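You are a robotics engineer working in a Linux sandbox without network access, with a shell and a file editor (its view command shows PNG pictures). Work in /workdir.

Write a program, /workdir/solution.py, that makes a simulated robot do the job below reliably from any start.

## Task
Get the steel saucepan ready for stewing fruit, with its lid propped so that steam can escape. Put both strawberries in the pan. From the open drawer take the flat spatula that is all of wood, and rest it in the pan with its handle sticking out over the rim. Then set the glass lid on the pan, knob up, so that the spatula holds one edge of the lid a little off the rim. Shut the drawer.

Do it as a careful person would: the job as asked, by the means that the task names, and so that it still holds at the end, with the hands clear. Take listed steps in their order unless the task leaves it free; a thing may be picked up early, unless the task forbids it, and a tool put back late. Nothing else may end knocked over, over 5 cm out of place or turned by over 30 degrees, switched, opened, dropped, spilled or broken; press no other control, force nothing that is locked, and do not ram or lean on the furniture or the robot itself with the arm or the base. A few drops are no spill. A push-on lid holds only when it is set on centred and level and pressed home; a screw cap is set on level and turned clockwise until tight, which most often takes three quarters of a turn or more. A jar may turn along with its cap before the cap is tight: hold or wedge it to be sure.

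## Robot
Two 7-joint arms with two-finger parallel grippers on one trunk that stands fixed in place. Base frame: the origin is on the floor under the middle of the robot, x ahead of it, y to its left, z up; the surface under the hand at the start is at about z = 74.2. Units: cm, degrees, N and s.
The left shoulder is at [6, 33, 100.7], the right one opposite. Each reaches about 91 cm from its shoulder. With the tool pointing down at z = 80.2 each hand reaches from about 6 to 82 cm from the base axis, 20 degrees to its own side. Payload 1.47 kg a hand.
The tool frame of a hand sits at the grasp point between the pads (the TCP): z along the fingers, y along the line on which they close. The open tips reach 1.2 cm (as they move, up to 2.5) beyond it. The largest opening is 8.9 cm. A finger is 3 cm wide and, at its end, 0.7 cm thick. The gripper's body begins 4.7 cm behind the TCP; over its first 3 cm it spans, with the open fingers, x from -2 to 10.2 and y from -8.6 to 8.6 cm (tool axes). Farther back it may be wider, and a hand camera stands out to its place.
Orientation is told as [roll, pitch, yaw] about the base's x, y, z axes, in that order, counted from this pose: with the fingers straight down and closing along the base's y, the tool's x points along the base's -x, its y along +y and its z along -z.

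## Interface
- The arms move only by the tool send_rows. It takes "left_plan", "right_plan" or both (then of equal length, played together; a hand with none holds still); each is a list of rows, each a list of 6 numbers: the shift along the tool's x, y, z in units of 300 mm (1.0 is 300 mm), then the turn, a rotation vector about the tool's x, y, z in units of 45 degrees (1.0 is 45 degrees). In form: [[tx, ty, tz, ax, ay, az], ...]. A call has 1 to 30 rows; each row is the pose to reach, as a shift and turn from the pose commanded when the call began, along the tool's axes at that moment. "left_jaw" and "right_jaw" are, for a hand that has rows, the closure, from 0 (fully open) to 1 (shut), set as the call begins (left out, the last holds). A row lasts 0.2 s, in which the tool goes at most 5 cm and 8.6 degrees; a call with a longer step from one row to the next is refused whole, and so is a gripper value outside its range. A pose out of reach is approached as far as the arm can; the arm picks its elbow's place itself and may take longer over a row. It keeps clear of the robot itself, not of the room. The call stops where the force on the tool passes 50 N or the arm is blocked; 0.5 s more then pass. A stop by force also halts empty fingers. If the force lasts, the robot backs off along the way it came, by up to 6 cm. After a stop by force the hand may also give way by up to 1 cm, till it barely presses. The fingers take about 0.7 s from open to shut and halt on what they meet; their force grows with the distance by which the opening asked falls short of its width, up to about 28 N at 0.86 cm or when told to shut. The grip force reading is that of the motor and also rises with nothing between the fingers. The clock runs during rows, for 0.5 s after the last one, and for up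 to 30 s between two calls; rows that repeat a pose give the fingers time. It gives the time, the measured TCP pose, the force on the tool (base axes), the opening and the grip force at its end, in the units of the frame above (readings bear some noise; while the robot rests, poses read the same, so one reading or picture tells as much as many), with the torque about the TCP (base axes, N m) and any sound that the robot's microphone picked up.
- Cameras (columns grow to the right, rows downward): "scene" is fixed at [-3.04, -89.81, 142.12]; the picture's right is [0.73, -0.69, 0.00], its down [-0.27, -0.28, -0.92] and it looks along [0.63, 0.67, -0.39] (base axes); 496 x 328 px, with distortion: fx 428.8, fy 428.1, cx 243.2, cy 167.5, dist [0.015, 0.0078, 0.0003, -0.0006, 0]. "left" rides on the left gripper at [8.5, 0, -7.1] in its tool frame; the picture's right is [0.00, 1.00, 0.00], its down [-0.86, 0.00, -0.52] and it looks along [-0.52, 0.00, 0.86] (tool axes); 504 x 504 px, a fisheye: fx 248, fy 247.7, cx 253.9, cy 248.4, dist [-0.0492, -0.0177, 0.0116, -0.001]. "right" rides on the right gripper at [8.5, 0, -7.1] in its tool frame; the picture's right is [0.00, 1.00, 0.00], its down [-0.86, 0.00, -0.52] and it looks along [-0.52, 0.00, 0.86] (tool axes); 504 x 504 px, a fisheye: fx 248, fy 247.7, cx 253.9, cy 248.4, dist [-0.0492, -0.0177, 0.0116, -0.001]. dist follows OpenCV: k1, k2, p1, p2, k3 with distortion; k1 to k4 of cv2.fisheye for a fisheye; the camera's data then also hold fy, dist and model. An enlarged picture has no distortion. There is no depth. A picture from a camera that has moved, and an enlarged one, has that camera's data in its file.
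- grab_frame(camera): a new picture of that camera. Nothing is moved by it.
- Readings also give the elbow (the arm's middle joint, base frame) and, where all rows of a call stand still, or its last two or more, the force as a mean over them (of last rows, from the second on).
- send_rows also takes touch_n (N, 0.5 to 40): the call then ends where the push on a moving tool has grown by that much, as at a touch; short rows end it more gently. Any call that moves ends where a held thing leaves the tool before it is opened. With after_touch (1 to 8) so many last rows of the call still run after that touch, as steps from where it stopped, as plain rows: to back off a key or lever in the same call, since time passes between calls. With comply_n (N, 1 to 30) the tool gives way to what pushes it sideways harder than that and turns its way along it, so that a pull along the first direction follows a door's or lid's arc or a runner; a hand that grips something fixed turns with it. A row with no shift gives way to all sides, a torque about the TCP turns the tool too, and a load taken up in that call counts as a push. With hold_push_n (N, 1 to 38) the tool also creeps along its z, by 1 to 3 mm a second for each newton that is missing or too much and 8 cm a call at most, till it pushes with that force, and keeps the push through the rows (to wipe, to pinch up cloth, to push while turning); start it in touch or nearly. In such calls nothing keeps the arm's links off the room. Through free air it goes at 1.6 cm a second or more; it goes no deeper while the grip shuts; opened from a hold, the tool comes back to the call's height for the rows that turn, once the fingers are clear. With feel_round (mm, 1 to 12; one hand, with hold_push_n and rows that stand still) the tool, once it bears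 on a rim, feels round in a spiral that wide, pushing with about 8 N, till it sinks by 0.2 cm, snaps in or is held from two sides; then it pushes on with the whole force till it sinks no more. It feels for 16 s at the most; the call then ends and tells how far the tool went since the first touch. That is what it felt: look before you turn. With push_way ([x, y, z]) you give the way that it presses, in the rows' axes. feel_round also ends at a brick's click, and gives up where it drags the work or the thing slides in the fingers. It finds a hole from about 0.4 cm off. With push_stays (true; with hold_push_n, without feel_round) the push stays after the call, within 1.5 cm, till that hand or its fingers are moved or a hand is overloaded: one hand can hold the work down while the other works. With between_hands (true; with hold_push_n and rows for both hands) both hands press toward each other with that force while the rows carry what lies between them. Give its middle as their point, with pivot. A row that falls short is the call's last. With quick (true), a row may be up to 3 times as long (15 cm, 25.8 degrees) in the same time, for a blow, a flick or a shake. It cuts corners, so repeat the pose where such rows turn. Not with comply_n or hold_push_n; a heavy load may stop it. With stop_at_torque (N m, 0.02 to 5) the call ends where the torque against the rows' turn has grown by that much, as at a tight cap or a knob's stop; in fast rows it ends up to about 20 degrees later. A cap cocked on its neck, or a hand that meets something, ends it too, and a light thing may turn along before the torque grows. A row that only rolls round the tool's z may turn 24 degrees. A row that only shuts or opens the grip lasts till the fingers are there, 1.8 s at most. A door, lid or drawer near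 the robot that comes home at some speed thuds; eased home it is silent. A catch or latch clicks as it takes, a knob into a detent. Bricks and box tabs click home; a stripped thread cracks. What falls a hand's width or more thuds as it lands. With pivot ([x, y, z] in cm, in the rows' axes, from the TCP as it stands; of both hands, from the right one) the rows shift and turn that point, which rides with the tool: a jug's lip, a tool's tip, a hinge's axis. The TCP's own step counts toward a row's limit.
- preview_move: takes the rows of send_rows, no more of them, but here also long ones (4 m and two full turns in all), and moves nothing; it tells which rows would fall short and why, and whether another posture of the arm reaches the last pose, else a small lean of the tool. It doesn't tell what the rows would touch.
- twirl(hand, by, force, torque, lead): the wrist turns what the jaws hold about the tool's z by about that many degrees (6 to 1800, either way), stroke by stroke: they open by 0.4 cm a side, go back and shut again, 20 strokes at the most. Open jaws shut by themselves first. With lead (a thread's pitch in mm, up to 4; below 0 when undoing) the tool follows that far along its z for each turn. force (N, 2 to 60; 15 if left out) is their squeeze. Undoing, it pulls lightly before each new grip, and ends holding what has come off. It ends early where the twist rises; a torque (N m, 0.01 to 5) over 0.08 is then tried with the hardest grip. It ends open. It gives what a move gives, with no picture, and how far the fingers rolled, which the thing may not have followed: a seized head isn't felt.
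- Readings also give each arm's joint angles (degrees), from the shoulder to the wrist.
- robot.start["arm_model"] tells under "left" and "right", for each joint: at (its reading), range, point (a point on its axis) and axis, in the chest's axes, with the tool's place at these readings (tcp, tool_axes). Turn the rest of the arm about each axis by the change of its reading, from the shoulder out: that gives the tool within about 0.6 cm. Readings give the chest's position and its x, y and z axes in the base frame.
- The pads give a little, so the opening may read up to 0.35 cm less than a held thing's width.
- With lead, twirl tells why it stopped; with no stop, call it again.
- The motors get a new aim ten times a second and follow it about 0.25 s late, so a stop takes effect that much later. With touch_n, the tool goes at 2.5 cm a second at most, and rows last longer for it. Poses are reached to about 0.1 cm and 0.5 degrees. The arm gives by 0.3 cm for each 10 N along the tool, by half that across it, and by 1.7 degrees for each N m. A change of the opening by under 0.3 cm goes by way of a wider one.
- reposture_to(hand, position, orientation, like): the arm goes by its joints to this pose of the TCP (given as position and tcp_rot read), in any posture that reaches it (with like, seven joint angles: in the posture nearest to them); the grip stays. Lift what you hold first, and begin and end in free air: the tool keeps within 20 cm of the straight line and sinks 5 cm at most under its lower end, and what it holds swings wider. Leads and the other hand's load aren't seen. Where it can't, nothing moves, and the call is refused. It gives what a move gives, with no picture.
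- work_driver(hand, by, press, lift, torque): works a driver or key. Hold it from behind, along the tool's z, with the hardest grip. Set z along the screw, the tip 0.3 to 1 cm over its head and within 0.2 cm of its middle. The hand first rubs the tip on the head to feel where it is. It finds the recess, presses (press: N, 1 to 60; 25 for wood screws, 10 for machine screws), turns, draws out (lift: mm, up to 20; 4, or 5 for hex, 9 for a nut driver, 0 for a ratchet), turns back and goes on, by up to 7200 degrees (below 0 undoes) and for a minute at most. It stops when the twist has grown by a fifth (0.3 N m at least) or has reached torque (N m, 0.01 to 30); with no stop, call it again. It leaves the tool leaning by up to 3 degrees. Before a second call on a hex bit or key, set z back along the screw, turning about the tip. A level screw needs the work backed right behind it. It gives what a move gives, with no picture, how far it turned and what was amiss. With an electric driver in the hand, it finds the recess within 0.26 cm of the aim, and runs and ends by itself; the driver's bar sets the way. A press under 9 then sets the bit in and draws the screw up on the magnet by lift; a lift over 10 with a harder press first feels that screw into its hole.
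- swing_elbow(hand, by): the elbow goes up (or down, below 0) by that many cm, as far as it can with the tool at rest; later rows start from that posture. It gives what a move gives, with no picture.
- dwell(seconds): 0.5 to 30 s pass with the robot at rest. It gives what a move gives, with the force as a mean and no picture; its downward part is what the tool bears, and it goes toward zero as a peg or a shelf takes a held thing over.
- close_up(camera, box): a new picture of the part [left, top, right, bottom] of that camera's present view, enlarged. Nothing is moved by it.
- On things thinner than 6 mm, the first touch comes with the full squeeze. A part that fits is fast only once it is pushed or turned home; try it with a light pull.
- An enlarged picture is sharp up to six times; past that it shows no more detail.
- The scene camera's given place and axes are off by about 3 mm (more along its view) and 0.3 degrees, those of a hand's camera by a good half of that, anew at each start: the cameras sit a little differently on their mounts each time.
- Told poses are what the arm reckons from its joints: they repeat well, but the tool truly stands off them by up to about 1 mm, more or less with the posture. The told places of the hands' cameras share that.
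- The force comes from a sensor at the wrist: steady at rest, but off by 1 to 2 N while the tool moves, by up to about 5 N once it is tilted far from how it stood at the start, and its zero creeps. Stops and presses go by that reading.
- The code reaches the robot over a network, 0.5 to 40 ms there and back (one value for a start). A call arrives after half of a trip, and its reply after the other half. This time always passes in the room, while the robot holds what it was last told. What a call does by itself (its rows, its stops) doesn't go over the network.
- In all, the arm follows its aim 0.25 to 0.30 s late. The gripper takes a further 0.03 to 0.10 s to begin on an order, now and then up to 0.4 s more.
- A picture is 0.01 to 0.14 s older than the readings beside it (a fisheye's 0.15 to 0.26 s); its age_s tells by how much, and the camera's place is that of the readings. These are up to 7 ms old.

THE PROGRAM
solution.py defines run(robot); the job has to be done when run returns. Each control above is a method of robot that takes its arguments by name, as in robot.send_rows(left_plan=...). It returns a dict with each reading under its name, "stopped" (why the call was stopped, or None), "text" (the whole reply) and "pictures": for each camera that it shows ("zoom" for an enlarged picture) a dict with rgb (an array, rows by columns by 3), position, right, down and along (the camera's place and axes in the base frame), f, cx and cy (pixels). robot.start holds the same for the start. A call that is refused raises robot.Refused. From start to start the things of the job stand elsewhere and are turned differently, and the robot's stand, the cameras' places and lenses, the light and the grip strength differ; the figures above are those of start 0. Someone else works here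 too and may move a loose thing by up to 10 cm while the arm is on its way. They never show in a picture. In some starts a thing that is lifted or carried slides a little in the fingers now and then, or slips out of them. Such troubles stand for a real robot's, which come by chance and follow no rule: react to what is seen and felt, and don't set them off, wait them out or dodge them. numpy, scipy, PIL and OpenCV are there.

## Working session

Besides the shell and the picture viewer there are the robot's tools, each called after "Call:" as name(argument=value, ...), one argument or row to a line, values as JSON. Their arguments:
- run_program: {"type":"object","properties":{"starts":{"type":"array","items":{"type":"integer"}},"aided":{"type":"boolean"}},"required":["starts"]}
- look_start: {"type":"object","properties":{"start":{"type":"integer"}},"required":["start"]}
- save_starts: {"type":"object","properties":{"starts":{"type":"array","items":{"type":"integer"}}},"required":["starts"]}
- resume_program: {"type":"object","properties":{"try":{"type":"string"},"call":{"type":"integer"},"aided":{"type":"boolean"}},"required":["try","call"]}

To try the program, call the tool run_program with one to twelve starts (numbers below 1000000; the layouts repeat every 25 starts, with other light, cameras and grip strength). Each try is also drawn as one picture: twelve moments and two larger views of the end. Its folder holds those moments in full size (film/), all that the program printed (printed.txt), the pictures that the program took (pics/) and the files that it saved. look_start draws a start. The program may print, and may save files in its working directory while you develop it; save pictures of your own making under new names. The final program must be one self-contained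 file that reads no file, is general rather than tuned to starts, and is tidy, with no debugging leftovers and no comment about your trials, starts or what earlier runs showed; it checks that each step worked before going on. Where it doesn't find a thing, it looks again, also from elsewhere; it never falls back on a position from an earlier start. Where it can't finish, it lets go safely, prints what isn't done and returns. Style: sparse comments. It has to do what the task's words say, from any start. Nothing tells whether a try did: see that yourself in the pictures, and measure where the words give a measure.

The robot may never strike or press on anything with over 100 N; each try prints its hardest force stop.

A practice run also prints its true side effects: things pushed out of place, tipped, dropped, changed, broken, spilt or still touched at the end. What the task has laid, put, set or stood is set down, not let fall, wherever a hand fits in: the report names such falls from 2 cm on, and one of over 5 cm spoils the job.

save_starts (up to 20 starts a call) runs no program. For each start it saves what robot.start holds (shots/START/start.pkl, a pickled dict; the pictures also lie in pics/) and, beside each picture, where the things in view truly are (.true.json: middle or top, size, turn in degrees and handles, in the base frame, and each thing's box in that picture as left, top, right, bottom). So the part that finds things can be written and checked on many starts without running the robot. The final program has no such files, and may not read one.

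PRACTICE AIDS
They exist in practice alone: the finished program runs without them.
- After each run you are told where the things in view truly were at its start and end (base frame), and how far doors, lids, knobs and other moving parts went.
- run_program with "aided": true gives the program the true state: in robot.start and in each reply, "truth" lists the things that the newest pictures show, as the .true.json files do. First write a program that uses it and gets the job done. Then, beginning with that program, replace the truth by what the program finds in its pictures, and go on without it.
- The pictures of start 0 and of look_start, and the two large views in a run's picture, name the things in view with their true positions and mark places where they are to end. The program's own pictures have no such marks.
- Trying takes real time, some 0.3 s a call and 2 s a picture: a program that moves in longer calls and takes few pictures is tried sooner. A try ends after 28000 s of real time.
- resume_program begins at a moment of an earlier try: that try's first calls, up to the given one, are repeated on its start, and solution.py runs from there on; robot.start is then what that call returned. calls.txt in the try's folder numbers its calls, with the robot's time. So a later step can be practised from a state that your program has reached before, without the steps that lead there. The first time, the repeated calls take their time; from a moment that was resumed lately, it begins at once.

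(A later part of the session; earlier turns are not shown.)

View /workdir/v/c409b.png

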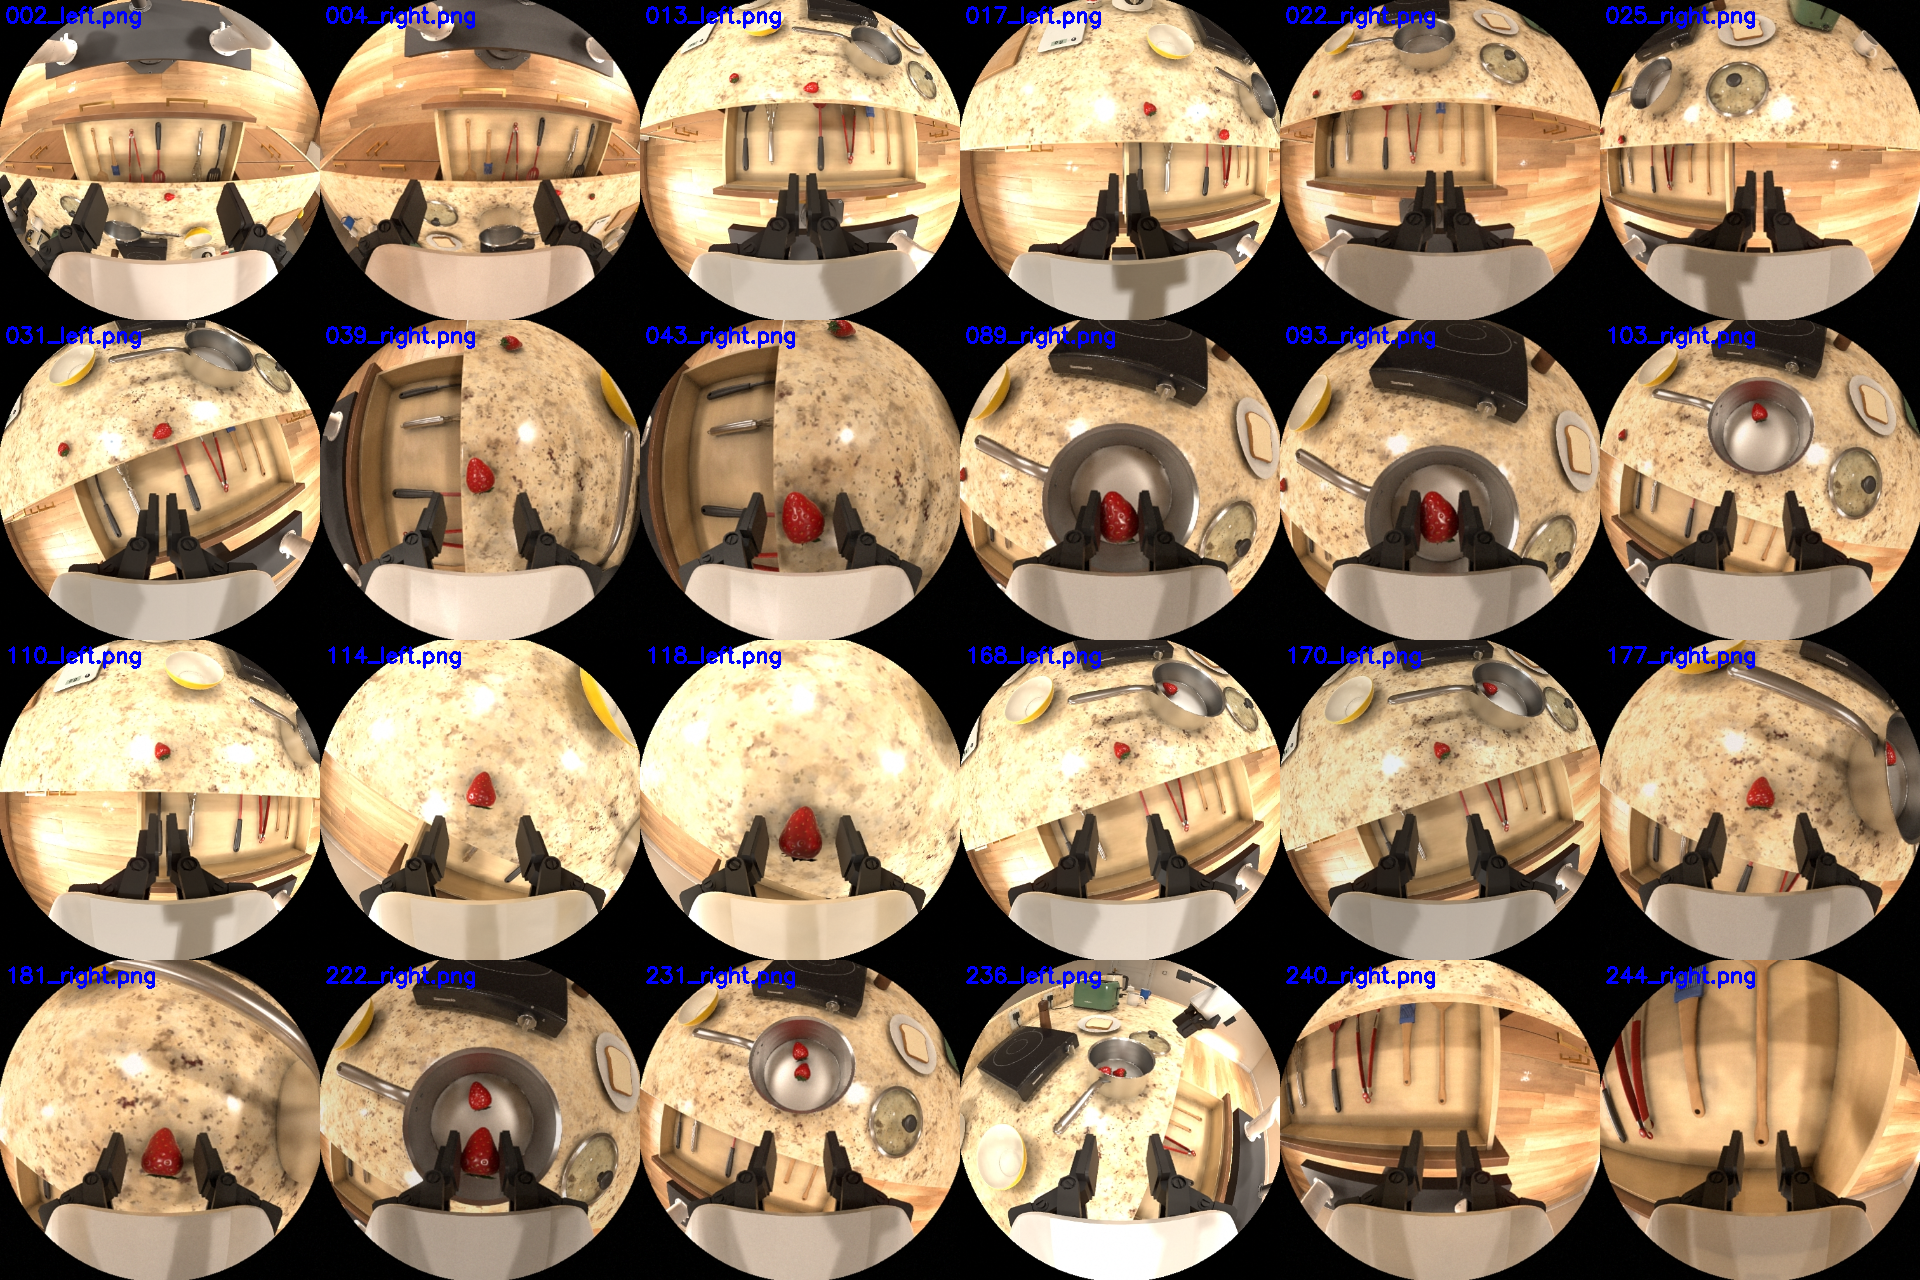

